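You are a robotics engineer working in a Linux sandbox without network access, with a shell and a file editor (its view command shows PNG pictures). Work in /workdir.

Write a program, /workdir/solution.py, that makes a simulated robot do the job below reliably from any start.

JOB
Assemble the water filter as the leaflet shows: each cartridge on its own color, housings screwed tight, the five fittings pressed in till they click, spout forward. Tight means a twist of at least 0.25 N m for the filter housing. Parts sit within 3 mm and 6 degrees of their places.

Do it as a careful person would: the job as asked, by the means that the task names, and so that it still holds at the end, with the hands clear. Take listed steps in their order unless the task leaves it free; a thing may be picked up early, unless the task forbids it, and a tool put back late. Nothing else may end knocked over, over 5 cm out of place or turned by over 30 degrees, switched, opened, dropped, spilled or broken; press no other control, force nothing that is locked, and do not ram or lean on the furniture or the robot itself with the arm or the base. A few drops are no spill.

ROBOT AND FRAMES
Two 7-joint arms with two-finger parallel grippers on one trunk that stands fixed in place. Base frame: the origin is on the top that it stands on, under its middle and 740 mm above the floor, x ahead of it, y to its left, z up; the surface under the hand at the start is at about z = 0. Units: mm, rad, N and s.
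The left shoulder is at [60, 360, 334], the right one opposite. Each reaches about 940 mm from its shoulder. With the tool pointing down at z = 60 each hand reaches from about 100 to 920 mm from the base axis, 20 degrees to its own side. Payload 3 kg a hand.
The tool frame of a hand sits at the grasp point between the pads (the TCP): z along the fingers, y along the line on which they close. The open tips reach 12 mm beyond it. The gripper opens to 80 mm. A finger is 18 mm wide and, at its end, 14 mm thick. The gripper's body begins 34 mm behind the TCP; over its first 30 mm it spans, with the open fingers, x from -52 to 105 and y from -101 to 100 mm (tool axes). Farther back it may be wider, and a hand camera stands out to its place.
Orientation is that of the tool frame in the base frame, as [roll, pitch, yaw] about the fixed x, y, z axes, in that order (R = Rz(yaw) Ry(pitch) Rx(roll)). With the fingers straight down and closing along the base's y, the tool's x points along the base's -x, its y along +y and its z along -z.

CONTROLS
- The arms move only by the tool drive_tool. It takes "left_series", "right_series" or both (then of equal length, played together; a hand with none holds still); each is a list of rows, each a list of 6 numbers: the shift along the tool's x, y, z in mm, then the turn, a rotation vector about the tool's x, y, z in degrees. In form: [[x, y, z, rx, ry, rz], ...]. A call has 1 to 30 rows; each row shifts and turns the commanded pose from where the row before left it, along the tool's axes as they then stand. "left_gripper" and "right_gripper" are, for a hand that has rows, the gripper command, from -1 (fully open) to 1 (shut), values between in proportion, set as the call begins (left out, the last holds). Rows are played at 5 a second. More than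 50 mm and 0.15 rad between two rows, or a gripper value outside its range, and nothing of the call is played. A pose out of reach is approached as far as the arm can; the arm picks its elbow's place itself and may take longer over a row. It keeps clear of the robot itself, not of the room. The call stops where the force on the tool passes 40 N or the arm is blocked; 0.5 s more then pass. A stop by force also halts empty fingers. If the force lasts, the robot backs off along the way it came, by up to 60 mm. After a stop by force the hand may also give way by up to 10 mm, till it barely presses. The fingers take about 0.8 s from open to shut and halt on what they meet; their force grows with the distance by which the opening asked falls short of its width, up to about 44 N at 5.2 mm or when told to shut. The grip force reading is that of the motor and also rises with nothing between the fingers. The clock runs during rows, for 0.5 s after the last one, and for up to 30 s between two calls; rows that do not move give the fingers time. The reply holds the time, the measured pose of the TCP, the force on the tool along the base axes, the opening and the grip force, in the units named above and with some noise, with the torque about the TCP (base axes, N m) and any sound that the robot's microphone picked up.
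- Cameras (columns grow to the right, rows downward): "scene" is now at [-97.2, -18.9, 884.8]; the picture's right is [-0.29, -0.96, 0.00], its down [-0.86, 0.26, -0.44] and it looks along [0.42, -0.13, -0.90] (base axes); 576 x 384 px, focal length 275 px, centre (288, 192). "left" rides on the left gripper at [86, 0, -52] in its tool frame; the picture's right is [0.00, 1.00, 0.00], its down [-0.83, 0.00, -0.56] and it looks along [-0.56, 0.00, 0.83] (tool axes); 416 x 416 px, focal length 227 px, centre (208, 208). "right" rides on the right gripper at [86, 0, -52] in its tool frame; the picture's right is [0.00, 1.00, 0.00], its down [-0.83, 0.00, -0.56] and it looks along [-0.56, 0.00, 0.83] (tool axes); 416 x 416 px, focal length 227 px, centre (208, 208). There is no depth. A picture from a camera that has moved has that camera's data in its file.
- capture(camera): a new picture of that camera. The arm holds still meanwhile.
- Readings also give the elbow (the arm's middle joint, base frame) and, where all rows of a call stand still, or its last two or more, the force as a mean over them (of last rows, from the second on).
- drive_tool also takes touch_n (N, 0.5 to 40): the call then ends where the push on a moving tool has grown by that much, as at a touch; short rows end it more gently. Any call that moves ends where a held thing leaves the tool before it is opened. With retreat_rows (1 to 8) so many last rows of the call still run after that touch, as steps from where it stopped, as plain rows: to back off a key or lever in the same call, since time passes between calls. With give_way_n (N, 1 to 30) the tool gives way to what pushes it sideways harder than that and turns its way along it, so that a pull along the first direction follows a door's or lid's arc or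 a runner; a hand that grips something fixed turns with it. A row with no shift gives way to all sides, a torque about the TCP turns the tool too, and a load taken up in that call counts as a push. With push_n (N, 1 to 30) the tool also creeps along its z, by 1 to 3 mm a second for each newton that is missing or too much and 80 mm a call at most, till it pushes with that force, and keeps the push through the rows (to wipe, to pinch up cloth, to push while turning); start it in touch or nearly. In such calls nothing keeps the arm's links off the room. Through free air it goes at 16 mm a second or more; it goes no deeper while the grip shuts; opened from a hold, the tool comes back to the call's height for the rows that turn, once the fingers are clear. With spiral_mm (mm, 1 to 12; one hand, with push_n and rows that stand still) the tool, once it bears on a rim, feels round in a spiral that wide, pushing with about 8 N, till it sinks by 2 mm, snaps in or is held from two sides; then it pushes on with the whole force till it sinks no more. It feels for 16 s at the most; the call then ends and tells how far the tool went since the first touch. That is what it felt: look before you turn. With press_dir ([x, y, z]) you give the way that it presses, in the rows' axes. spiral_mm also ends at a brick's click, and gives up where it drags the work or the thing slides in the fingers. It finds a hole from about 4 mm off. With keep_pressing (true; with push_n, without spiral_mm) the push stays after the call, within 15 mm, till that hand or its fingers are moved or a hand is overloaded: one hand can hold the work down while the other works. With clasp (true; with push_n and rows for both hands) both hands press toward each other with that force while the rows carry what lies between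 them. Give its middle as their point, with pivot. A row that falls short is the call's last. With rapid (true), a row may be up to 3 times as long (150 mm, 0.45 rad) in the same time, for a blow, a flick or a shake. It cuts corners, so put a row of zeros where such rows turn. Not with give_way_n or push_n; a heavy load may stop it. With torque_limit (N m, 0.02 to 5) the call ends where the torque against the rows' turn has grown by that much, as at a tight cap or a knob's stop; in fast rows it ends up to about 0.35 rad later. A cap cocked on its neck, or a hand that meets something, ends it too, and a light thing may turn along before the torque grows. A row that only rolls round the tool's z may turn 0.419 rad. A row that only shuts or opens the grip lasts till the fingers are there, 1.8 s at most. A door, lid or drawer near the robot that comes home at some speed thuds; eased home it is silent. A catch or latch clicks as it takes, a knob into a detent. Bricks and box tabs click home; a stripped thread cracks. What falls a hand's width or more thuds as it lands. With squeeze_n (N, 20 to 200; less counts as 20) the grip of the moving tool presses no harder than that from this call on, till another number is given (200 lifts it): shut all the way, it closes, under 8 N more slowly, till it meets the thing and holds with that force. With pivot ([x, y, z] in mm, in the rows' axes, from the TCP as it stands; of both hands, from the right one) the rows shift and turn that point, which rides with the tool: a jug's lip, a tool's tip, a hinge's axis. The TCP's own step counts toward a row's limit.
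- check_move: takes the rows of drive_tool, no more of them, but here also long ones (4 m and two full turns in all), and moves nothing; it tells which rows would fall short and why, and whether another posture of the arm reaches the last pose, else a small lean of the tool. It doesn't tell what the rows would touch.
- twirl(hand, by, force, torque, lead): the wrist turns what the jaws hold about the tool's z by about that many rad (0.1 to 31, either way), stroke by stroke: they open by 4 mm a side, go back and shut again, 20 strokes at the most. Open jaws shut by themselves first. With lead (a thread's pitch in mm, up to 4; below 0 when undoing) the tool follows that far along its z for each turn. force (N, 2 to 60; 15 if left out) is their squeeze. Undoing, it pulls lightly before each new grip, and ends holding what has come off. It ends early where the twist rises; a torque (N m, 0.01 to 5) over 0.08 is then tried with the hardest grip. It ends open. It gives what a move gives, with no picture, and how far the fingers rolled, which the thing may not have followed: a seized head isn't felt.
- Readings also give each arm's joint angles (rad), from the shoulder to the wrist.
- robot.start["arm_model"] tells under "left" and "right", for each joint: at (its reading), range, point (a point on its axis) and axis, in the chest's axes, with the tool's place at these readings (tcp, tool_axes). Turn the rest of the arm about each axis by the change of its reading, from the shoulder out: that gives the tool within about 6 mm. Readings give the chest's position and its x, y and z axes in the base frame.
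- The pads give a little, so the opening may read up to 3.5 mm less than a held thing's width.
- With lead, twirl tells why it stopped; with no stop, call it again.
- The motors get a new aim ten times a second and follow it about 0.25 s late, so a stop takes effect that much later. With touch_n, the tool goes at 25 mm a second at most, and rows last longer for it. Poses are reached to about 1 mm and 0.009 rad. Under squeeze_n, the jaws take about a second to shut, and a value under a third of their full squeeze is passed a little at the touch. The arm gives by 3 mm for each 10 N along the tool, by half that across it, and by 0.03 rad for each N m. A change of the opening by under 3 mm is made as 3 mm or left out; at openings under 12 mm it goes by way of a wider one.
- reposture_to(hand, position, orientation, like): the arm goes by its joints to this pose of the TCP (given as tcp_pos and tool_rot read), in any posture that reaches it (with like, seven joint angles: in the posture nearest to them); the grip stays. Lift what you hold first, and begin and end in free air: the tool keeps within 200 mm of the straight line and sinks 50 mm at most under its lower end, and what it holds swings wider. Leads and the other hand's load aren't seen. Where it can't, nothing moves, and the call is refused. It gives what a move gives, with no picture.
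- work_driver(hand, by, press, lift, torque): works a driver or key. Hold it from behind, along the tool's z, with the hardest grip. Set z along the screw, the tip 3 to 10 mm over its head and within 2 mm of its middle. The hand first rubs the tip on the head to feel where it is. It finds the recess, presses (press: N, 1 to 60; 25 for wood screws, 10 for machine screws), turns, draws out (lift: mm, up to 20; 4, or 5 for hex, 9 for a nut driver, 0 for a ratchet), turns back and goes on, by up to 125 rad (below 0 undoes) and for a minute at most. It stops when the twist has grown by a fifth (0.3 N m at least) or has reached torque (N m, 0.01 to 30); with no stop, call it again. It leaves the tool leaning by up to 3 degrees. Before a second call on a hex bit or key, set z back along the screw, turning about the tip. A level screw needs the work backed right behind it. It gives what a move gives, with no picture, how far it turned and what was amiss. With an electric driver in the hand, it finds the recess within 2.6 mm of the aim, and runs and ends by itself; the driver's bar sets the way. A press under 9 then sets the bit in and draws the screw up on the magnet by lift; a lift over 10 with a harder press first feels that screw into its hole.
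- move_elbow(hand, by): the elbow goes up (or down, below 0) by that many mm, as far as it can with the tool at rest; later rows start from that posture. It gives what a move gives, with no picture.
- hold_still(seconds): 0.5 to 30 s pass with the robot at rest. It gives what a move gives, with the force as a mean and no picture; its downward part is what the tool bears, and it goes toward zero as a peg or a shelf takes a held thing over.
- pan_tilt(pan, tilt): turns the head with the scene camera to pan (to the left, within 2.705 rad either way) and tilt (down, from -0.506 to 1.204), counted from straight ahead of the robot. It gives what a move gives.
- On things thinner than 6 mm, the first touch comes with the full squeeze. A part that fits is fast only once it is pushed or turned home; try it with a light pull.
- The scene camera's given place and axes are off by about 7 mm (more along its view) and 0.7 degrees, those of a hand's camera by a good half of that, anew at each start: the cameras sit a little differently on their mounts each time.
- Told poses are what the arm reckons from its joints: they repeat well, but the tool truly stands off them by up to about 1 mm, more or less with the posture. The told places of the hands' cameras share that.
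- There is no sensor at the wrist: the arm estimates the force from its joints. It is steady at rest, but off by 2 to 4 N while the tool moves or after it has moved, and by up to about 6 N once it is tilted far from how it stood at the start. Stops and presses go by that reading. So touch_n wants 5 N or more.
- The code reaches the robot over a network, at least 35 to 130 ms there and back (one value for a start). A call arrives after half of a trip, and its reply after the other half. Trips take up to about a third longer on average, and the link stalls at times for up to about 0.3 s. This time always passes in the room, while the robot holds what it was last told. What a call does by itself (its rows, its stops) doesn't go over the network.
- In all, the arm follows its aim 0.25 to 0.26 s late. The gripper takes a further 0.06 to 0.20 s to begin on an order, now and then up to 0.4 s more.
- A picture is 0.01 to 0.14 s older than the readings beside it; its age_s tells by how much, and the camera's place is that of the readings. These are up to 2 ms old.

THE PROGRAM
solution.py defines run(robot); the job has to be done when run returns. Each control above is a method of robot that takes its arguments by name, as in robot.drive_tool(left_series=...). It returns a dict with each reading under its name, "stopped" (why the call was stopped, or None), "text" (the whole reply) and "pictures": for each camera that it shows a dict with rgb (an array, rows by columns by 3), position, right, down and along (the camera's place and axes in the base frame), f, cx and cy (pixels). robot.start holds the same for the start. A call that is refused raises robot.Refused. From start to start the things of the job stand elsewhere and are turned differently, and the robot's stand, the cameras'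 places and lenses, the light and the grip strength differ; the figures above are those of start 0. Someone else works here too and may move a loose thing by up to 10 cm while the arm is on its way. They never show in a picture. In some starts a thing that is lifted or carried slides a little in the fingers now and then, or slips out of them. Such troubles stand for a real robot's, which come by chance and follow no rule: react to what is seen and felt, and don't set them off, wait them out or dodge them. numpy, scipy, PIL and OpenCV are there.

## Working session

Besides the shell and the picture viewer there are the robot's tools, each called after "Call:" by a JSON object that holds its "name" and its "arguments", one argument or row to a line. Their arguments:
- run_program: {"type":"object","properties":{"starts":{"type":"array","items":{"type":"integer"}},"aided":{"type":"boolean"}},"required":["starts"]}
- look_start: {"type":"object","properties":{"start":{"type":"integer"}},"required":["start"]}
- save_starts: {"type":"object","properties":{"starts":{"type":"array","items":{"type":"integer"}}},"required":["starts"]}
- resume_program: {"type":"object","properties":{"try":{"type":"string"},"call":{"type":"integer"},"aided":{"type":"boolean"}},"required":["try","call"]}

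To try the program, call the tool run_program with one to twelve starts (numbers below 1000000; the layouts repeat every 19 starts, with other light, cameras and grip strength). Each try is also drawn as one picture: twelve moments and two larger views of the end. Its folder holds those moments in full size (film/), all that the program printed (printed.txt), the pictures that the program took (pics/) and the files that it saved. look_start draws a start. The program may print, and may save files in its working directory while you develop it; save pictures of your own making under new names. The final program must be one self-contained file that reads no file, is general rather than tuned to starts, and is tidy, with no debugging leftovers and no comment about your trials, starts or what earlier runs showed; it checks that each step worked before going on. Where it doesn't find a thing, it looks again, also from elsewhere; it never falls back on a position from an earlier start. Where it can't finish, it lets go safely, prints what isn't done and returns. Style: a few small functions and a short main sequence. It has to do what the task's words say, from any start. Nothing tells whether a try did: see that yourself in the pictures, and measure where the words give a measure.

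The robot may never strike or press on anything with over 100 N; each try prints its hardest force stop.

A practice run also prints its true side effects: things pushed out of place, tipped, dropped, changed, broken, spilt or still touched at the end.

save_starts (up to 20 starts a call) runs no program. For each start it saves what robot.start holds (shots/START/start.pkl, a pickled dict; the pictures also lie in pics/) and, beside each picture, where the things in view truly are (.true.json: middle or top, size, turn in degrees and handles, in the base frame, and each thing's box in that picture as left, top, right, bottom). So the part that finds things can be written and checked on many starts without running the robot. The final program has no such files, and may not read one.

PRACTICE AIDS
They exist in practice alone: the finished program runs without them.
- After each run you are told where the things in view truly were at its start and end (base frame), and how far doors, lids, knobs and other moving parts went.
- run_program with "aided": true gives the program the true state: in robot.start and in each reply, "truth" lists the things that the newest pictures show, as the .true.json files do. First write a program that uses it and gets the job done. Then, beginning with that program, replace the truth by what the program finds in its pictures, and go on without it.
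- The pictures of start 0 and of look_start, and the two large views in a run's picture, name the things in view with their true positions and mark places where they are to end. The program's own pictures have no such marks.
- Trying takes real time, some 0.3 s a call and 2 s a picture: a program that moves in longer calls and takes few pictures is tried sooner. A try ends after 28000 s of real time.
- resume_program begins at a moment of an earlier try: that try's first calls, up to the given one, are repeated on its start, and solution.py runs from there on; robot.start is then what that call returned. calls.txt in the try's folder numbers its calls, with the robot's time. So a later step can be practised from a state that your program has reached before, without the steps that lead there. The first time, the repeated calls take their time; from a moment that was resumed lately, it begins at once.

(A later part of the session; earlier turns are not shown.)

```bash
cd /workdir && cat src/d_vision.py
```

```text
# ---------------------------------------------------------------- seeing

PAINTS = ["none", "blue", "glass", "green", "red", "brass", "black", "gloss", "white", "gray", "wood", "paper", "chrome"]
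WOOD_TINT = np.array([0.21, 0.30])
Outline = namedtuple("Outline", "points normals inside outside weight")


def balanced(rgb, casts):
    """A picture's log colours without its colour cast and exposure, judged by what is grey or wooden in it.

    casts holds the camera's earlier casts and gets this one; the first guess comes from the palm at the picture's lower end.
    """
    level = np.log(cv2.GaussianBlur(np.float32(rgb), (0, 0), 0.6) + 8)
    tint = level[..., :2] - level[..., 1:]
    cast = np.median(casts, 0) if casts else np.median(tint[-28:], (0, 1)) - 0.05
    for _ in range(3):
        off = tint - cast - WOOD_TINT * ((tint - cast).sum(-1, keepdims=True) > 0.25)
        table = (norm(off) < 0.15) & (level[..., 1] > 4)
        cast += np.median(off[table], 0) if table.any() else 0
    casts.append(cast)
    return level - np.float32([cast[0], 0, -cast[1]]) - (np.median(level[table, 1]) if table.any() else 5)


def paint_maps(level):
    """From a picture's log colours: the picture, its edges, and how well each pixel suits each paint."""
    red, yellow, light = level[..., 0] - level[..., 1], level[..., 1] - level[..., 2], level.max(-1)
    warm, colour, around = red + yellow, np.ptp(level, axis=-1), np.minimum(cv2.blur(light, (75, 75)), 0)
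    image = np.exp(level)
    slope = norm(cv2.morphologyEx(image, cv2.MORPH_GRADIENT, np.ones((3, 3)))) / norm(image)
    maps = dict(
        none=np.ones_like(red), chrome=ramp(cv2.medianBlur(slope, 5), 0.08, 0.3),
        blue=ramp(warm, -0.35, -0.7), glass=ramp(warm, 0.25, 0.0) * ramp(warm, -1.2, -0.8),
        green=ramp(red, -0.1, -0.3) * ramp(yellow, 0.05, 0.25), red=ramp(red, 0.45, 0.7),
        brass=ramp(yellow, 0.45, 0.7) * ramp(red, 0.7, 0.55), black=ramp(light, -0.4, -0.8) * ramp(colour, 0.6, 0.35),
        white=ramp(light - around, -0.4, 0.2) * ramp(colour, 0.42, 0.28), gray=ramp(colour, 0.32, 0.2) * ramp(light, -1.2, -0.8),
        wood=ramp(warm, 0.25, 0.4) * ramp(red, 0.55, 0.45), paper=ramp(light, -0.3, 0.15) * ramp(colour, 0.45, 0.33))
    maps["gloss"] = np.maximum(maps["black"], 0.5 * ramp(colour, 0.7, 0.5))
    return image, ramp(slope, 0.06, 0.2), np.array([maps[paint] for paint in PAINTS], np.float16)


class View:
    """One picture from a hand's camera."""

    def __init__(self, picture, arm):
        self.arm, self.tool, self.opening = arm, arm.pose, arm.read("opening")
        self.told = shift(*picture["position"])
        self.told[:3, :3] = Rotation.from_matrix(np.c_[picture["right"], picture["down"], picture["along"]]).as_matrix()
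        self.f, self.centre = picture["f"], np.array([picture["cx"], picture["cy"]]) - 0.5
        self.image, self.edges, self.maps = paint_maps(balanced(picture["rgb"], arm.casts))
        self.size = np.array(self.image.shape[1::-1])
        self.mask_hand()

    @property
    def camera(self):
        return self.told @ small_motion(self.arm.camera_error)

    def project(self, points):
        """The pixels of points that are given in the camera's frame."""
        return points[..., :2] / np.maximum(points[..., 2:], 1) * self.f + self.centre

    def cover(self, pieces, pose, margin, hollow=()):
        """The pixels that pieces cover, with a margin; of pieces with a paint in hollow, only the border."""
        mask, to_camera = np.zeros(self.size[::-1], np.uint8), inv(self.camera) @ pose
        for piece in pieces:
            points = apply(to_camera, corners(piece))
            if points[:, 2].min() > 5:
                border = cv2.convexHull(np.int32(self.project(points)))
                cv2.polylines(mask, [border], True, 1, 2 * margin + 1)
                if piece.paint not in hollow:
                    cv2.fillConvexPoly(mask, border, 1)
        return mask > 0

    def mask_hand(self):
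        self.clear = ~self.cover(finger_pieces(self.opening), self.tool, 3 if self.arm.camera_error.any() else 12)
        self.clear[:2] = self.clear[-36:] = self.clear[:, :2] = self.clear[:, -2:] = False

    def index(self, pixels):
        """Row and column of the nearest pixels."""
        pixels = np.clip(pixels + 0.5, 0, self.size - 1).astype(np.intp)
        return pixels[..., 1], pixels[..., 0]


def paints_hit(pieces, eyes, rays):
    """How far each ray gets, and the paint that it meets."""
    hits = np.array([ray_hit(p, eyes, rays) for p in pieces])
    paints = np.array([PAINTS.index(p.paint or "none") for p in pieces])[hits.argmin(0)]
    return hits.min(0), np.where(np.isinf(hits.min(0)), 0, paints)


def outline(model, poses, view, others=()):
    """Where the picture should show a change of paint if the model stood at each of the poses.

    The points are in the model's frame; the normals are in the picture and lead from inside to outside.
    Things in others (for a single pose only) may hide some of the points.
    """
    to_camera = inv(view.camera) @ poses
    eyes = inv(to_camera)[:, None, :3, 3]
    samples = [np.broadcast_to(model.edges, (len(poses),) + model.edges.shape)]
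    for piece in (p for p in model.pieces if p.round):
        eye = apply(inv(piece.frame), eyes[:, 0])
        angles = np.arctan2(eye[:, 1:2], eye[:, :1]) + np.arccos(np.minimum(piece.half[0] / norm(eye[:, None, :2]), 1)) * (1, -1)
        for z in spread(2 * piece.half[2] / model.spacing):
            flank = apply(piece.frame, np.stack([np.cos(angles), np.sin(angles), np.full_like(angles, z)], -1) * piece.half)
            samples.append(np.stack([flank, np.broadcast_to(piece.frame[:3, 2], flank.shape)], -2))
    points, tangents = np.moveaxis(np.concatenate(samples, 1), -2, 0)
    rays = points - eyes
    across = np.cross(rays, tangents)
    across /= norm(across)[..., None] + 1e-9
    gap = across * 1.3 * norm(rays)[..., None] / view.f
    reach, paints = paints_hit(model.pieces, eyes, np.array([rays, rays - gap, rays + gap]))
    valid = (paints[1] != paints[2]) & (reach[0] > 1 - 1.0 / norm(rays))
    flip = reach[2] < reach[1]
    inside, outside = np.where(flip, paints[2], paints[1]), np.where(flip, paints[1], paints[2])
    across[flip] *= -1
    share = 1 / np.maximum(valid.sum(1, keepdims=True), 12)
    for thing in others:
        T = inv(thing.pose) @ poses[0]
        far, paint = paints_hit(thing.model.pieces, apply(T, eyes), (rays + across * norm(gap)[..., None]) @ T[:3, :3].T)
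        valid &= (far > 0.99) & (paint != inside)
    normals = (across @ np.swapaxes(to_camera[:, :3, :3], 1, 2))[..., :2]
    order = np.argsort(~valid, 1, kind="stable")[:, :max(valid.sum(1).max(), 1)]
    pick = np.arange(len(poses))[:, None], order
    return Outline(*(part[pick] for part in (points, normals / (norm(normals)[..., None] + 1e-9), inside, outside, valid * share)))


def evidence(view, line, inner, outer):
    """From 0 to 1: how well pairs of pixels show the change of paint that an outline expects."""
    a, b = view.image[inner], view.image[outer]
    contrast = ((a - b) ** 2).sum(-1) / ((a + b) ** 2).sum(-1)
    behind = np.where(line.outside > 0, 0.5 + 0.5 * view.maps[(line.outside,) + outer], 1)
    return view.maps[(line.inside,) + inner] * behind * (1 - 0.5 * view.maps[(line.inside,) + outer]) * contrast / (contrast + 0.004)


def match(model, poses, views, offsets=np.zeros((1, 3)), margin=0.0, others=(), partly=False):
    """For each offset and pose: how well the pictures show the model there, from 0 to 1.

    What is hidden or out of the picture counts against it, unless partly is set.
    """
    total, seen = np.zeros((2, len(offsets), len(poses)))
    for view in views:
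        line = outline(model, poses, view, others)
        if margin:
            thin = line.weight.shape[1] // 50 + 1
            line = Outline(*(part[:, ::thin] for part in line[:-1]), line.weight[:, ::thin] * thin)
        local, shifts = apply(inv(view.camera) @ poses, line.points), offsets @ view.camera[:3, :3]
        for some in (slice(i, i + 20) for i in range(0, len(offsets), 20)):
            points = np.float32(local + shifts[some, None, None])
            pixels, gap = view.project(points), line.normals * np.maximum(1.5, margin * view.f / np.maximum(points[..., 2:], 50))
            inner, outer = view.index(pixels - gap), view.index(pixels + gap)
            weight = line.weight * (view.clear[inner] & view.clear[outer])
            total[some] += (weight * evidence(view, line, inner, outer)).sum(-1)
            seen[some] += weight.sum(-1)
    return total / (seen + 0.02) if partly else 2 * total / (seen + len(views) + 0.2)


def trace(model, pose, view, reach, others):
    """Look across the outline, up to reach mm, for the real edges: model points, normals, pixels and weights."""
    line = Outline(*(part[0, :, None] for part in outline(model, pose[None], view, others)))
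    points = apply(inv(view.camera) @ pose, line.points)
    reach = np.clip(reach * view.f / np.median(points[..., 2]), 2, 25)
    steps = np.arange(-int(2 * reach) - 3, int(2 * reach) + 4) / 2
    pixels = view.project(points) + steps[:, None] * line.normals
    inner, outer = view.index(pixels - 1.5 * line.normals), view.index(pixels + 1.5 * line.normals)
    colours = cv2.remap(view.image, np.float32(pixels), None, cv2.INTER_LINEAR, borderMode=cv2.BORDER_REPLICATE)
    slope = norm(np.gradient(colours, axis=1)) ** 2
    sharpness = np.sqrt(slope) / norm(colours)
    quality = evidence(view, line, inner, outer) * sharpness / (sharpness + 0.06) * np.exp(-0.5 * (steps / reach) ** 2)
    best = quality[:, 3:-3].argmax(1)[:, None] + 3
    rows, window = np.arange(len(best))[:, None], best + np.arange(-3, 4)
    peak = slope[rows, window] ** 2 + 1e-12
    found = (peak[..., None] * pixels[rows, window]).sum(1) / peak.sum(1, keepdims=True)
    weight = (quality * (line.weight > 0) * (view.clear[inner] & view.clear[outer]))[rows, best][:, 0]
    good = weight > 0.06
    return line.points[good, 0], line.normals[good, 0], found[good], np.sqrt(weight[good])


FREE = np.array([30, 30, 30, 0.6, 0.6, 0.6])
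FLAT = np.array([30, 30, 0, 0, 0, 0.6])
CAMERA_PLAY = np.array([5, 5, 5, 0.01, 0.01, 0.01])


def fit(model, pose, views, reaches, play=FREE, pivot=None, others=(), arms=()):
    """The pose that puts the model's outline on the pictures' edges.

    play says how far the model may shift and turn along the axes of pivot (by default the base frame's,
    through its middle). The cameras of the given arms are calibrated along with it.
    """
    pivot = shift(*apply(pose, model.middle[None])[0]) if pivot is None else pivot
    play = np.array(play)
    scale = np.concatenate([play] + [CAMERA_PLAY] * len(arms))
    x = np.concatenate([np.zeros(6)] + [arm.camera_error / CAMERA_PLAY for arm in arms])

    def take(x):
        for arm, error in zip(arms, (x * scale)[6:].reshape(-1, 6)):
            arm.camera_error = error
        return pivot @ small_motion(x[:6] * play) @ inv(pivot) @ pose

    def misses(x):
        moved = take(x)
        return np.concatenate([((view.project(apply(inv(view.camera) @ moved, points)) - found) * normals).sum(1) * weight
                               for view, (points, normals, found, weight) in zip(views, traces)] + [x / 2])

    for reach in reaches:
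        traces = [trace(model, take(x), view, reach, others) for view in views]
        for _ in range(3):
            now = misses(x)
            J = np.array([(misses(x + step) - now) / 1e-4 if s else step[0] * 0 * now for step, s in zip(np.eye(len(x)) * 1e-4, scale)]).T
            w = 1 / (1 + (now / (0.25 + 0.2 * reach)) ** 2)
            x = x - np.linalg.solve(J.T * w @ J + 1e-6 * np.eye(len(x)), J.T * w @ now)
    return take(x)


def showing(views, point):
    """The views that have the point in the picture."""
    pixels = [view.project(apply(inv(view.camera), point[None]))[0] for view in views]
    return [view for view, pixel in zip(views, pixels) if (pixel > 0).all() and (pixel < view.size - (0, 36)).all()]


def floor_under(spots, things):
    """The height of the table, board or base at each spot (x, y)."""
    above, heights = np.c_[spots, np.full(len(spots), 60.0)], [np.zeros(len(spots))]
    for thing in things:
        if thing.model in (BASE, RIB_BOARD, PEG_BOARD):
            local = apply(inv(thing.pose), above)
            heights += [60 - ray_hit(p, local, -thing.pose[2, :3]) for p in thing.model.hull if not p.round]
    return np.max(heights, 0)


def neighbours(model, pose, things, within=60):
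    middle = apply(pose, model.middle[None])[0]
    return [t for t in things if t.model.distance(t.pose, np.r_[middle, model.radius][None], within + 1)[0] < within]


def overlap(model, pose, things):
    """How deep the model would reach into the table or into other things."""
    points = move_balls(pose, np.c_[model.edges[:, 0], np.zeros(len(model.edges))])
    return -min([points[:, 2].min()] + [t.model.distance(t.pose, points, 1).min() for t in things])


def colour_votes(model, points, views, things):
    """How many edges in the model's key paint the pictures show round each point, besides those of known things."""
    total, seen = np.zeros((2, len(points)))
    for view in views:
        camera, key = view.camera, view.maps[PAINTS.index(model.key)] * view.edges * view.clear
        for thing in things:
            key[view.cover(thing.model.pieces, thing.pose, 3, ["gray"] * (thing.model is not BASE or model.key != "white"))] = 0
        size = int(1.3 * model.radius * view.f / np.clip(norm(points - camera[:3, 3]).min() + 30, 100, 600)) | 1
        key = cv2.blur(key, (size, size)) - (model.radius < 100) * cv2.blur(key, (2 * size + 1,) * 2)
        pixel = view.index(view.project(apply(inv(camera), points)))
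        total += np.sqrt(key[pixel].clip(0)) * view.clear[pixel]
        seen += view.clear[pixel]
    return total / (seen + 0.5)


def settle(model, pose, things):
    """The pose raised or lowered until the model just touches what is under it."""
    points = apply(pose, model.points)
    floor = np.min([floor_under(points[:, :2] + aside, things) for aside in ((2, 2), (2, -2), (-2, 2), (-2, -2))], 0)
    return shift(z=(floor - points[:, 2]).max()) @ pose


def at_rest(model, pose, things):
    """The nearest pose in which the model can lie on a level floor."""
    up, middle = pose[2, :3], apply(pose, model.middle[None])
    ups = np.array([(0, np.sin(a), np.cos(a)) for a in model.leans])
    if model.round:
        ups = ups @ turn("z", np.arctan2(-up[0], up[1]))[:3, :3].T
    level = np.eye(4)
    level[:3, :3] = Rotation.align_vectors([(0, 0, 1)], [pose[:3, :3] @ ups[(ups @ up).argmax()]])[0].as_matrix() @ pose[:3, :3]
    return model.set_down(level, np.r_[middle[0, :2], floor_under(middle[:, :2], things)])


def polish(model, pose, views, things, reach):
    """Fit the model from a rough pose on. Returns how well it matches, and the pose.

    The model is taken to lie level unless it matches better askew, and there is something to lean on.
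    """
    views, near = showing(views, apply(pose, model.middle[None])[0]), neighbours(model, pose, things)
    if model.radius > 100:
        pose = fit(model, pose, views, (reach, reach / 2, reach / 4, 2), FLAT, others=near)
        middle = np.c_[apply(pose, model.middle[None]), 0]
        crowded = any(t.model.radius > 100 and t.model.distance(t.pose, middle)[0] < 30 for t in near)
        return match(model, pose[None], views, others=near)[0, 0] * (not crowded), pose
    free = fit(model, pose, views, (reach, reach / 2, 1.5, 1), FREE, others=near)
    level = fit(model, at_rest(model, free, near), views, (3, 2, 1), FLAT, others=near)
    for _ in range(2):
        free = fit(model, settle(model, free, near), views, (1.5,), FREE * (1, 1, 0, 1, 1, 1), others=near)
    propped = overlap(model, shift(z=6) @ at_rest(model, free, near), near) > -3 or np.ptp(floor_under(apply(free, model.points)[:, :2], near)) > 3
    return higher(*((match(model, pose[None], views, others=near)[0, 0] - doubt - 0.03 * max(overlap(model, pose, near) - 2, 0), pose)
                    for pose, doubt in ((level, 0), (free, 0.03 if propped else 0.15))))


def higher(*results):
    return max(results, key=lambda result: result[0])


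def spots_round(model, centre, extent):
    step = max(model.radius / 11, 2.5)
    return np.mgrid[-extent[0]:extent[0]:step, -extent[1]:extent[1]:step].reshape(2, -1).T + centre[:2], step


def search_near(model, views, things, centre, best=(0, None)):
    """Try all the ways in which the model can lie about a spot. Returns the best match and its pose."""
    reach = 0.7 * model.radius + 8
    spots, step = spots_round(model, centre, (reach, reach))
    spots = spots[norm(spots - centre[:2]) < reach]
    spots = np.c_[spots, floor_under(spots, things) * (model.radius < 100)]
    origin = np.median(spots, 0)
    poses = model.set_down(model.rests, origin)
    scores = match(model, poses, showing(views, origin + (0, 0, 10)), spots - origin, 0.7 * step)
    tried = []
    for i, j in zip(*np.unravel_index(np.argsort(-scores, None)[:400], scores.shape)):
        if len(tried) == 4 or scores[i, j] < max(0.6 * best[0], 0.72 * scores.max(), 0.15):
            break
        pose = shift(*spots[i] - origin) @ poses[j]
        points = apply(pose, model.points[::4] * ((0, 0, 1) if model.round else 1))
        if all(norm(points - other).max() > 0.35 * model.radius for other in tried) and overlap(model, pose, things) < 14:
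            tried.append(points)
            best = higher(best, polish(model, pose, views, things, 2 * step))
    return best


def search_at(model, views, things, places):
    """Try the model upright at each of a few places, in any heading."""
    poses = np.array([place @ turn("z", a) for place in places for a in circle(1 if model.round else 36)])
    rough = poses[match(model, poses, views, margin=2.5)[0].argmax()]
    near, sway = neighbours(model, rough, things), 0.02 * (model is SPOUT)
    poses = [fit(model, rough @ turn("z", a * DEG), views, (4, 2, 1), (3, 3, 1.5, sway, sway, 0.3), shift(*rough[:3, 3]), near)
             for a in ([0] if model.round else (0, -5, 5, -11, 11))]
    return higher(*((match(model, pose[None], views, others=near)[0, 0], pose) for pose in poses))


def search(model, views, things, centre, extent, best=(0, None)):
    """Look for a model anywhere in an area, first where most of its key paint shows."""
    spots = spots_round(model, centre, extent)[0]
    spots = spots[spots[:, 0] < FAR_END]
    height = min(np.ptp(apply(rest, model.points)[:, 2]) for rest in model.rests) / 2 + 7
    points = np.c_[spots, np.full(len(spots), height)]
    votes = colour_votes(model, points, views, things)
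    points, votes = points[votes > 0.02], votes[votes > 0.02]
    for thing in (t for t in things if t.model.radius < 100):
        votes[thing.model.distance(thing.pose, np.c_[points, 0 * votes], 1) < 0] = 0
    for count in range(12):
        if not votes.any() or best[0] > 0.6 - (0.04 if model.radius < 100 else 0.02) * count:
            break
        peak = points[votes.argmax()]
        votes[norm(points - peak) < 0.7 * model.radius + 8] = 0
        best = search_near(model, views, things, peak, best)
    return best
```

```bash
cd /workdir && cat src/e_robot.py
```

```text
# ---------------------------------------------------------------- moving the arms

class Thing:
    def __init__(self, name, model, pose=None):
        self.name, self.model, self.pose = name, model, pose

    def middle(self):
        return apply(self.pose, self.model.middle[None])[0]


class Cell:
    """The robot with its latest readings, and everything that is known to stand around it."""

    def __init__(self, robot):
        self.robot, self.reply, self.clicks = robot, robot.start, 0
        self.arms = [Arm(self, side) for side in ("left", "right")]
        self.all = [Thing("pole", POLE, shift())] + [Thing("pedestal", PEDESTAL, shift(60, y)) for y in (360, -360)]
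        self.base, self.peg_board = Thing("filter base", BASE), Thing("peg board", PEG_BOARD)
        self.unseen = [Thing("unseen things", UNSEEN, shift())]     # kept clear of until all things are found

    @property
    def things(self):
        """The things whose places are known."""
        return [thing for thing in self.all if thing.pose is not None]

    @contextlib.contextmanager
    def supposing(self, poses):
        """Take things to be at other poses for a while."""
        real = {thing: thing.pose for thing in poses}
        try:
            for thing, pose in poses.items():
                thing.pose = pose
            yield
        finally:
            for thing, pose in real.items():
                thing.pose = pose

    def seat(self, part):
        return self.base.pose @ part.place

    def at_seat(self, thing):
        return isinstance(thing, Part) and thing.pose is not None and norm(thing.pose[:2, 3] - self.seat(thing)[:2, 3]) < 20

    def place(self, thing, pose):
        """Take a thing to stand at this pose; the filter base takes along the parts that are at their seats."""
        for part in list(filter(self.at_seat, self.all)) if thing is self.base else []:
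            part.pose = pose @ inv(thing.pose) @ part.pose
        thing.pose = pose

    def peg_holes(self):
        return [self.peg_board.pose @ shift(*at, BAR_TOP - STEM) for at in PEG_HOLES]

    def call(self, control, **arguments):
        try:
            self.reply = getattr(self.robot, control)(**arguments)
        except self.robot.Refused as refusal:
            raise Refusal(f"{control} was refused: {refusal}")
        self.clicks += any(sound in self.reply["text"] for sound in ("snap", "click"))
        for arm in (arm for arm in self.arms if arm.held):
            arm.held.pose = arm.pose @ arm.in_hand
            if arm.read("opening") < 1 or "left the tool" in self.reply["text"]:
                arm.drop()
                raise Setback("it slipped out of the fingers")
        return self.reply

    def distance(self, balls, skip=()):
        """How far each ball is from the table and the things on it."""
        skip = list(skip) + [arm.held for arm in self.arms]
        gaps = [t.model.distance(t.pose, balls) for t in self.things + self.unseen if t not in skip]
        return np.min(gaps + [balls[..., 2] - balls[..., 3]], 0)


def ball_gap(a, b):
    return (norm(a[..., :, None, :3] - b[..., None, :, :3]) - a[..., :, None, 3] - b[..., None, :, 3]).min((-1, -2))


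def straight(a, b, step=20.0, angle=0.1):
    """Poses along the straight line from a to b, a itself left out."""
    d = difference(a, b)
    n = int(max(norm(d[:3]) / step, norm(d[3:]) / angle)) + 1
    return [a @ small_motion(d * i / n) for i in range(1, n + 1)]


class Arm:
    def __init__(self, cell, side):
        self.cell, self.side, self.kin = cell, side, Kinematics(side)
        self.camera_error, self.casts = np.zeros(6), []
        self.held, self.in_hand = None, None    # the part in the hand, and its pose in the tool's frame
        self.ceiling = 0.0                      # the height from which the hand last came down

    def read(self, name):
        return np.array(self.cell.reply[f"{self.side}_{name}"], float)

    @property
    def q(self):
        return self.read("joint angles")

    @property
    def pose(self):
        T = shift(*self.read("tcp_pos"))
        T[:3, :3] = Rotation.from_euler("xyz", self.read("tool_rot")).as_matrix()
        return T

    @property
    def other(self):
        return next(arm for arm in self.cell.arms if arm is not self)

    def outline(self):
        hand = hand_balls(self.read("opening"))
        return np.vstack([hand, move_balls(self.in_hand, self.held.kind.balls)]) if self.held else hand

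    def room(self, q, hand, other_q=PARKED, skip=()):
        """The free room round the links and round the hand, for each posture."""
        links, hand = self.kin.balls(q, hand)
        fixed = np.vstack(self.other.kin.balls(other_q, PALM_BALLS[::4]))
        ends = np.concatenate([links[..., 14:, :], hand[..., ::3, :]], -2)
        robot = np.minimum(np.minimum(ball_gap(links, fixed), ball_gap(ends, fixed) - 20), ball_gap(ends, links[..., :7, :]) - 15)
        return np.minimum(self.cell.distance(links[..., 3:, :], skip).min(-1), robot), self.cell.distance(hand, skip).min(-1)

    def way_is_free(self, a, b, hand):
        """Whether the joints can go straight from a to b. The room asked for grows away from the two ends."""
        way = np.linspace(a, b, int(effort(a, b) / 0.04) + 3)
        tcp = self.kin.tool(way)[:, :3, 3]
        room = np.minimum(*self.room(way, hand, self.other.q))
        needed = np.minimum(*(room[end] + np.maximum(norm(tcp - tcp[end]) - 30, 0) / 12 for end in (0, -1)))
        return (room > np.minimum(needed, 26) - 4).all()

    def way_out(self, q, hand):
        """Postures that lead from q up into the open, in growing steps."""
        way = [q]
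        for step in (0.02, 0.03, 0.05, 0.07, 0.1, 0.15, 0.2):
            near = np.clip(way[-1] + RNG.normal(0, step, (80, 7)), JOINT_LOW + 0.11, JOINT_HIGH - 0.11)
            room = np.minimum(*self.room(near, hand, self.other.q))
            way.append(near[(room + self.kin.tool(near)[:, 2, 3] / 10 - 3 * strain(near)).argmax()])
        return way[1:]

    def route(self, goal):
        """Postures to pass through on a free way to the goal, short and low if possible."""
        hand = self.outline()
        if self.way_is_free(self.q, goal, hand):
            return [goal]
        for scatter in (0.2, 0.3, 0.3, 0.6):
            ends = np.array([self.q, goal, PARKED] + self.way_out(self.q, hand) + self.way_out(goal, hand))
            blends = ends[RNG.integers(len(ends), size=(400, 2))].mean(1) + RNG.normal(0, scatter, (400, 7))
            blends = blends[(np.minimum(*self.room(blends, hand, self.other.q)) > 28) & (joint_room(blends) > 0.15)]
            nodes = np.vstack([ends, blends[np.argsort(self.kin.tool(blends)[:, 2, 3] + RNG.uniform(0, 600, len(blends)))[:50]]])
            toll = 0.3 + 2 * ramp(self.kin.tool(nodes)[:, 2, 3], 300, 900)
            cost = effort(nodes[:, None], nodes) + toll[:, None] + toll
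            path = cheapest_path(cost, lambda a, b: cost[a, b] * self.way_is_free(nodes[a], nodes[b], hand), 400)
            if path:
                return nodes[path[1:]]
        raise Setback("there is no free way for the arm")

    def reposture(self, q):
        """Take a posture close by, by the joints or else by the tool's rows. Returns False if the arm was stopped."""
        poses = self.kin.tool(np.linspace(self.q, q, 4))
        try:
            return not self.cell.call("reposture_to", hand=self.side, position=poses[-1, :3, 3].tolist(), like=q.tolist(),
                                      orientation=Rotation.from_matrix(poses[-1, :3, :3]).as_euler("xyz").tolist())["stopped"]
        except Refusal:
            return all(self.slide(pose, touch_n=15) for pose in poses[1:])

    def swing(self, goal):
        """Move the joints straight to a posture, in short legs: on a long one the robot may choose a way of its own.

        Returns False if the arm has strayed from that line.
        """
        way = np.linspace(self.q, goal, int(effort(self.q, goal) / (0.45 if self.held else 0.9)) + 2)
        for before, q in zip(way, way[1:]):
            if not self.reposture(q):
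                self.reposture(before)
                raise Setback("the arm was stopped on its way")
            links = self.kin.balls(np.array([self.q, q]), PALM_BALLS)[0]
            if norm(links[0] - links[1])[2:].max() > 90:
                return False
        return True

    def travel(self, goal):
        """Go to a posture through free air, with the other arm parked."""
        self.ceiling = 0.0
        if goal is not PARKED and effort(self.other.q, PARKED) > 0.4:
            self.other.travel(PARKED)
        for _ in range(3):
            if all(self.swing(q) for q in self.route(goal)):
                return
        raise Setback("the arm does not take the planned posture")

    def rows(self, rows, opening=None, **options):
        if opening is not None:
            options[f"{self.side}_gripper"] = float(1 - opening / 40)
        return self.cell.call("drive_tool", **{f"{self.side}_series": np.asarray(rows, float).tolist()}, **options)

    def slide(self, goal, step=25.0, **options):
        """Move the tool along a straight line. Returns False if it was stopped on the way or fell short."""
        poses = [self.pose] + straight(self.pose, goal, step)
        rows = [difference(a, b) / (1, 1, 1, DEG, DEG, DEG) for a, b in zip(poses, poses[1:])]
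        stopped = any(self.rows(rows[i:i + 30], **options)["stopped"] for i in range(0, len(rows), 30))
        return not stopped and norm(self.pose[:3, 3] - goal[:3, 3]) < 18

    def grip(self, opening, **options):
        self.rows(np.zeros((2, 6)), opening, **options)
        return self.read("opening")

    def carry(self, part, in_hand):
        self.held, self.in_hand, part.pose = part, in_hand, self.pose @ in_hand

    def drop(self):
        """Take the held part to lie under where it was last."""
        part, self.held = self.held, None
        spot = part.middle()[:2]
        part.pose = part.model.set_down(np.eye(4), np.r_[spot, floor_under(spot[None], self.cell.things)])

    def let_go(self, opening):
        self.held = None
        self.grip(opening)

    def capture(self):
        return View(self.cell.robot.capture(camera=self.side)["pictures"][self.side], self)
```

```bash
cd /workdir && cat src/f_plan.py
```

```text
# ---------------------------------------------------------------- planning how a part gets to its seat

# upright: fit for putting the part onto a peg or into a hole; doubt: by how much the opening may differ from the width;
# back: how far the open hand has to draw back before it can go up past the part (such a grip leaves the heading in doubt)
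Grip = namedtuple("Grip", "frame width play cost upright doubt back", defaults=[5, 0])
Hold = namedtuple("Hold", "cost arm grip tool rise q")       # q: the posture at rise mm above the tool's pose
Stop = namedtuple("Stop", "pose cost fixture")               # fixture: the thing that takes the part, if it is not set down
TIP_ROOM, LAST_RESORT = 2.0, 2.0


def tip_reach(tilt):
    """How far the finger tips reach below the TCP when the hand leans about its closing line."""
    return 12 * abs(np.cos(tilt)) + 9 * abs(np.sin(tilt))


def side_grips(width, height, tilts, cost=0.0, upright=True, lying=np.inf, top=np.inf, frame=np.eye(4), play=10):
    """Grips across a part at a height, with the hand leaning from the part's axis by the tilts, to either side.

    lying is the height of the axis when the part lies, top the part's length: with them the grips are
    moved so that the tips clear the table when the part lies or stands on its head.
    """
    grips = []
    for tilt in sorted({sign * t * DEG for t in tilts for sign in (1, -1)}):
        aside = max(tip_reach(np.pi / 2 - tilt) + TIP_ROOM - lying, 0) * (abs(tilt) > 35 * DEG)
        z = min(height, top - tip_reach(tilt) - TIP_ROOM) if abs(tilt) > 115 * DEG else height
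        grips.append(Grip(frame @ shift(np.sign(tilt) * aside, 0, z) @ turn("y", tilt) @ DOWN, width, play,
                          cost + 0.5 * min(abs(tilt), 1.5), upright and abs(tilt) < 80 * DEG))
    return grips


def end_grips(model, lying):
    """Grips from end to end of a lying fitting."""
    return [Grip(shift(max(tip_reach(tilt) + TIP_ROOM + 1 - lying, 0), 0, model.middle[2]) @ turn("z", tilt) @ turn("x", flip)
                 @ turn("y", -np.pi / 2), model.high[2], 10, LAST_RESORT, False)
            for flip in (np.pi / 2, -np.pi / 2) for tilt in np.radians((-40, -20, 0, 20, 40))]


def pinches(part, floor):
    """Grips from any side on a small part as it lies, good enough to get it out of a tight spot."""
    body = apply(part.pose, np.vstack([move_balls(p.frame, ball_grid([0], [0], p.half[2] * spread(5), 0))[:, :3] for p in part.model.hull]))
    grips = []
    for yaw in circle(24):
        across = shift(*np.median(body, 0)[:2]) @ turn("z", yaw)
        points = apply(inv(across) @ part.pose, part.model.points)
        low, high = points[:, 1].min(), points[:, 1].max()
        for tilt, raised in itertools.product(np.radians((-30, 0, 30)), (0, 4, 9)):
            tool = across @ shift(0, (low + high) / 2, floor + tip_reach(tilt) + TIP_ROOM + raised) @ turn("y", tilt) @ DOWN
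            grips.append(Grip(inv(part.pose) @ tool, high - low, 6, 2 * LAST_RESORT + raised / 2 + (high - low) / 10, False, 80))
    return grips


def fitting_grips(model, lying, head, neck):
    """The grips of a round fitting; head and neck are each a width and a height."""
    return (side_grips(*head, ANY_TILT, lying=lying, top=model.high[2])
            + side_grips(*neck, (60, 75, 90, 110, 130), LAST_RESORT, False, lying) + end_grips(model, lying))


def ring_grips():
    """Grips on a ring's wall, and by its faces for when it stands on edge."""
    wall = [grip for tilt in (0, 15, 35) for side in (1, -1)
            for grip in side_grips(5, tip_reach(tilt * DEG) + 1, [tilt], min(tilt / 8, 1.9), frame=shift(y=26.9 * side), play=7)]
    return wall + [Grip(shift(0, 31 * side, 2.5) @ turn("x", side * np.pi / 2), 5, 8, LAST_RESORT, False) for side in (1, -1)]


def with_narrow(grips):
    """The grips, and each again with the fingers opened less, for tight spots."""
    return grips + [grip._replace(play=5, cost=grip.cost + LAST_RESORT) for grip in grips]


class Kind:
    """How a kind of part is handled.

    stops are the leans at which it may be set down, each with its risk; above is how high over its seat
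    the hand takes it before it is screwed on or let go, and rim how much higher it may get caught.
    round_grips are those that fit at any turn about the axis of a part that is not round as a whole.
    """

    def __init__(self, model, grips, stops, above=0.0, rim=STEM, reversible=False, round_grips=()):
        self.model, self.above, self.rim, self.reversible, self.balls = model, above, rim, reversible, body_balls(model)
        self.stops = [(turn("x", angle * DEG), risk) for angle, risk in stops.items()]
        self.grips, self.round_grips = with_narrow(grips), with_narrow(list(round_grips))
        self.symmetries = turn("z", circle(24 if model.round else 1))
        if reversible:
            self.symmetries = np.vstack([self.symmetries, shift(z=model.high[2]) @ turn("x", np.pi) @ self.symmetries])


ANY_TILT = (0, 10, 20, 32, 45, 60, 75, 90, 110, 135, 149)
RING_KIND = Kind(RING, ring_grips(), {0: 0, 60: 3}, 17.5, 0)
HOUSING_KIND = Kind(HOUSING, side_grips(35, 103, [0]) + side_grips(35, 105, (25, 45, 55), 1.0, False) + side_grips(35, 101, (75, 90), 1.0, False)
                    + side_grips(56, 79, (45, 55), 0, False) + side_grips(56, 70, (70, 90), 0, False, 11)
                    + side_grips(56, 25, (110,), 0, False, 11) + side_grips(56, 9, [130], 0, False), {0: 0, 90: 1}, 6, 3.3)
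CARTRIDGE_KINDS = {paint: Kind(model, side_grips(37.3, 63, (0, 15, 30)) + side_grips(37.3, 63, (45, 60, 75, 90), upright=False),
                               {0: 0, 90: 1}, 0, PEG_TOP - BASE_TOP, True) for paint, model in CARTRIDGES.items()}
GAUGE_KIND = Kind(GAUGE, fitting_grips(GAUGE, 19, (37.7, 30), (37.7, 20)), {55: 0, 90: 1, 103: 2})
KNOB_KIND = Kind(KNOB, fitting_grips(KNOB, 14.6, (29.2, 26), (29.2, 15)), {90: 0, 104: 1})
STOPPER_KIND = Kind(STOPPER, fitting_grips(STOPPER, 9, (21.7, 28), (18, 14)), {82: 0, 104: 1})
ELBOW_KIND = Kind(ELBOW, [grip for a in (np.pi / 2, -np.pi / 2)
                          for grip in side_grips(34.2, 30.5, ANY_TILT, lying=9, top=39.8, frame=shift(8.1) @ turn("z", a))]
                  + [grip for a in (0, np.pi) for grip in side_grips(18, 30.5, (45, 60, 90), LAST_RESORT, lying=9, frame=turn("z", a))],
                  {90: 0, 270: 0, 104: 1, 256: 1}, round_grips=side_grips(18, 9.5, (65, 90, 115), LAST_RESORT, False, 9) + end_grips(ELBOW, 9))
SPOUT_KIND = Kind(SPOUT, side_grips(8.6, 94, (0, 15, 30), frame=turn("z", np.pi)) + side_grips(8.6, 94, (0, 15, 30), 1.3)
                  + side_grips(8.6, 80, (45, 60, 75), 0.6)
                  + [grip for bend in SPOUT.hull[5::3] for grip in side_grips(8.6, 0, [90], 12, False, 6, frame=bend.frame @ turn("z", np.pi / 2))],
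                  {90: 3, 270: 3},
                  round_grips=[grip._replace(back=18) for grip in side_grips(19.4, 32, (55, 65, 90), 8, lying=8.5)
                               + side_grips(8.6, 60, (60, 75, 90), 9, lying=6) + side_grips(9.6, 0, [90], 12, False, 8.5)])


class Part(Thing):
    def __init__(self, name, kind, place):
        super().__init__(name, kind.model)
        self.kind, self.place = kind, place     # place: its seat in the frame of the filter base
        self.fast = False                       # felt to be home
        self.done = False                       # also seen to be home
        self.tried = []                         # the tool poses at which it was handled so far

    def grips(self):
        """Its kind's grips, the round ones turned so that the fingers close level as it lies, or as it would lie."""
        levels = turn("z", circle(2) + (np.arctan2(self.pose[2, 1], self.pose[2, 0]) if np.sin(lean(self.pose)) > 0.3 else np.pi / 2))
        return self.kind.grips + [grip._replace(frame=level @ grip.frame) for grip in self.kind.round_grips for level in levels]

    def tries(self, tool):
        return sum(norm(difference(tool, earlier) / (15, 15, 15, 0.3, 0.3, 0.3)) < 1 for earlier in self.tried)


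def way_down(arm, part, grip, pose, tool, q):
    """From how high the hand comes down to a tool pose, its posture up there, and the cost of that way; or None."""
    hand, rises = hand_balls(grip.width + grip.play), np.arange(20, 175, 12)
    balls = move_balls(shift(z=rises) @ tool, np.vstack([hand, move_balls(inv(grip.frame), part.kind.balls)]))
    gaps = arm.cell.distance(balls, [part])
    gaps[:, :len(hand)] = np.minimum(gaps[:, :len(hand)], part.model.distance(pose, balls[:, :len(hand)]))
    room = np.minimum(gaps.min(1) // 1, 15) * (rises > 40)
    top = room.argmax()
    if room[top] < 8 or gaps[:top + 1, :len(hand)].min() < 0.3:
        return None
    way = arm.kin.follow(q, shift(z=rises[:top + 1]) @ tool)
    gap = arm.room(way, hand[:1], skip=[part])[0].min() if len(way) > top else 0
    return (rises[top], way[-1], 15 - room[top] + strain(way[-1]) / 2 + 6 * ramp(gap, 28, 12)) if gap > 10 else None


def find_hold(arm, part, grip, pose, any_side=True):
    """The best way for an arm to come straight down to a grip on the part at this pose, or None."""
    cell, hand = arm.cell, hand_balls(grip.width + grip.play)
    tools = pose @ part.kind.symmetries[:None if any_side else 1] @ grip.frame
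    tools = tools[(lean(tools) > 95 * DEG) & (move_balls(tools, hand) @ (0, 0, 1, -1) > 0.5).all(-1)]
    if not len(tools) or norm(pose[:3, 3] - arm.kin.shoulder[:3, 3]) > 950:
        return None
    balls = move_balls(shift(z=np.array([0, 6, 20, 45])[:, None]) @ tools, hand)
    room, pose = cell.distance(balls, [part]).min(-1), pose @ shift(*grip.back * grip.frame[:3, 2])
    free = (room.min(0) > 0.3) & (part.model.distance(pose, balls).min((0, 2)) > 0.3)
    options = []
    for tool, gap in zip(tools[free], room[1:, free].min(0)):
        if part.tries(tool) < 2:
            q = arm.kin.postures(tool, 0.09)
            low_camera = ramp((tool @ CAMERA_MOUNT)[2, 3] - tool[2, 3], 40, -20)
            cost = strain(q) + 3 * ramp(gap, 8, 0) + 3 * part.tries(tool) + 1.5 * low_camera
            options += [(cost[i], tool, q[i]) for i in np.argsort(cost)[:24:3]]
    options = sorted(options, key=lambda option: option[0])[:60]
    if not options:
        return None
    room = arm.room(np.array([q for _, _, q in options]), hand[:1], skip=[part])[0]
    options = [(cost + 2 * ramp(gap, 35, 10), tool, q) for (cost, tool, q), gap in zip(options, room) if gap > 10]
    for cost, tool, q in sorted(options, key=lambda option: option[0])[:6]:
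        if way := way_down(arm, part, grip, pose, tool, q):
            return Hold(cost + way[2], arm, grip, tool, *way[:2])
    return None


def free_spots(cell, part, count=14):
    """Level spots with room for the part and for a hand, as (x, y, z) with a cost each."""
    spots = np.mgrid[110:FAR_END:10, -590:600:10].reshape(2, -1).T + (0, cell.base.pose[1, 3])
    floor = floor_under(spots, cell.things).reshape(61, -1)
    steps = cv2.morphologyEx(floor, cv2.MORPH_GRADIENT, np.ones((3, 3))) > 1
    low, tall = ((cell.distance(np.c_[spots, np.full((len(spots), 2), (z, 0))], [part]) < gap).reshape(floor.shape) for z, gap in ((16, 4.5), (80, 9)))
    low[-1] = low[:, 0] = low[:, -1] = True
    level, room, hand_room = (10 * cv2.distanceTransform(np.uint8(~mask), cv2.DIST_L2, 5).ravel() for mask in (steps, low, tall))
    cost = 2 * ramp(room - part.model.radius, 70, 15) + 3 * ramp(hand_room, 190, 80) + norm(spots - cell.base.pose[:2, 3]) / 400
    cost += sum(2 * ramp(norm(spots - arm.kin.shoulder[:2, 3]), 330, 200) for arm in cell.arms)
    cost[(level < 0.8 * part.model.radius + 8) | (room < part.model.radius + 15)] = np.inf
    found = []
    while len(found) < count and np.isfinite(cost.min()):
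        best = cost.argmin()
        found.append((np.r_[spots[best], floor.flat[best]], cost[best]))
        cost[norm(spots - spots[best]) < 70] = np.inf
    return found


def stopovers(cell, part, turns):
    """Where the part can be left to be gripped anew: on free spots in these turns, and a fitting also in the peg board."""
    stops = [Stop(pose, cost + risk, None) for spot, cost in free_spots(cell, part) for rest, risk in turns for pose in
             part.model.set_down(turn("z", circle(1 if part.model.round and rest[2, 2] > 0.99 else 8)) @ rest, spot)]
    for hole in cell.peg_holes() if part.model in FITTINGS else []:
        if cell.distance(move_balls(hole, ball_grid([0], [0], [25], 5)), [part, cell.peg_board]) > 15:
            stops += [Stop(hole @ turn("z", a), 1.5, cell.peg_board) for a in circle(1 if part.model.round else 12)]
    return stops


def first_move(cell, part, stops, grips, exits=None):
    """The first move on the cheapest way from stops[0] to stops[1]: the holds at its two ends, and the stop that it leads to.

    The graph's nodes are the stops and the ways of holding the part; each hold is an edge between the two.
    With exits, the way may end at any of the further stops, at those costs.
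    """
    poses, n, holds = np.array([stop.pose for stop in stops]), len(stops), {}
    holders = [(arm, grip) for arm in cell.arms for grip in grips]
    risks, fixtures = np.array([stop.cost for stop in stops]), np.array([stop.fixture is not None for stop in stops])
    floors = floor_under(poses[:, :2, 3], cell.things) * ~fixtures

    def true_cost(a, b):
        i, j = min(a, b), max(a, b)
        if j < n:
            return exits[j - 2]
        if (i, j) not in holds:
            holds[i, j] = find_hold(holders[j - n][0], part, holders[j - n][1], poses[i])
        return 2 + holds[i, j].cost + (holds[i, j].grip.cost + risks[i]) / 2 if holds[i, j] else 0

    cost = np.zeros((n + len(holders),) * 2)
    for j, (arm, grip) in enumerate(holders, n):
        if grip.cost < LAST_RESORT or true_cost(0, j):
            up = np.einsum("pi,sij->psj", poses[:, 2], part.kind.symmetries @ grip.frame)
            hand = hand_balls(grip.width + grip.play)
            lowest = (up[..., :3] @ hand[:, :3].T + up[..., 3:] - hand[:, 3]).min(-1)
            away = norm(poses[:, :2, 3] - arm.kin.shoulder[:2, 3])
            possible = ((lowest > floors[:, None]) & (up[..., 2] < -0.1)).any(1) & (away < 850) & (grip.upright | ~fixtures)
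            cost[:n, j] = possible * (3 + (grip.cost + risks) / 2 + ramp(np.abs(away - 520), 120, 300))
            cost[0, j], cost[1, j] = true_cost(0, j), exits is None and not grip.back and cost[1, j] and true_cost(1, j)
    if exits is not None:
        cost[1, 2:n] = exits
    path = cheapest_path(cost, true_cost, 800)
    if not path:
        raise Setback("no way of gripping it was found")
    return holds[0, path[1]], holds[path[2], path[1]], stops[path[2]]


def plan(cell, part):
    """The next move that takes the part toward its seat."""
    ends = [Stop(part.pose, 0, None), Stop(shift(z=part.kind.above) @ cell.seat(part), 0, cell.base)]
    return first_move(cell, part, ends + stopovers(cell, part, part.kind.stops), part.grips())


def plan_aside(cell, part, space):
    """A move that takes the part out of a space (given as balls) to a free place."""
    stops = stopovers(cell, part, part.kind.stops if part.model in (SPOUT, RING) else [(shift(*-part.pose[:3, 3]) @ part.pose, 0)])
    gaps = np.array([part.model.distance(stop.pose, space).min() for stop in stops])
    floor = apply(part.pose, part.model.points)[:, 2].min()
    grips = part.grips() + (pinches(part, floor) if part.model.radius < 29 else [])
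    return first_move(cell, part, [Stop(part.pose, 0, None)] * 2 + stops, grips, (gaps > 4) * (0.1 + 4 * ramp(gaps, 40, 12) + 3 * ramp(gaps, 12, 4)))


def space_of(hold):
    """Balls round the arm and the hand as they come down to a hold."""
    links, hand = hold.arm.kin.balls(hold.q, hand_balls(hold.grip.width + hold.grip.play))
    return np.vstack([np.vstack([links, hand]) - (0, 0, drop, 0) for drop in np.linspace(0, hold.rise, 4)])
```

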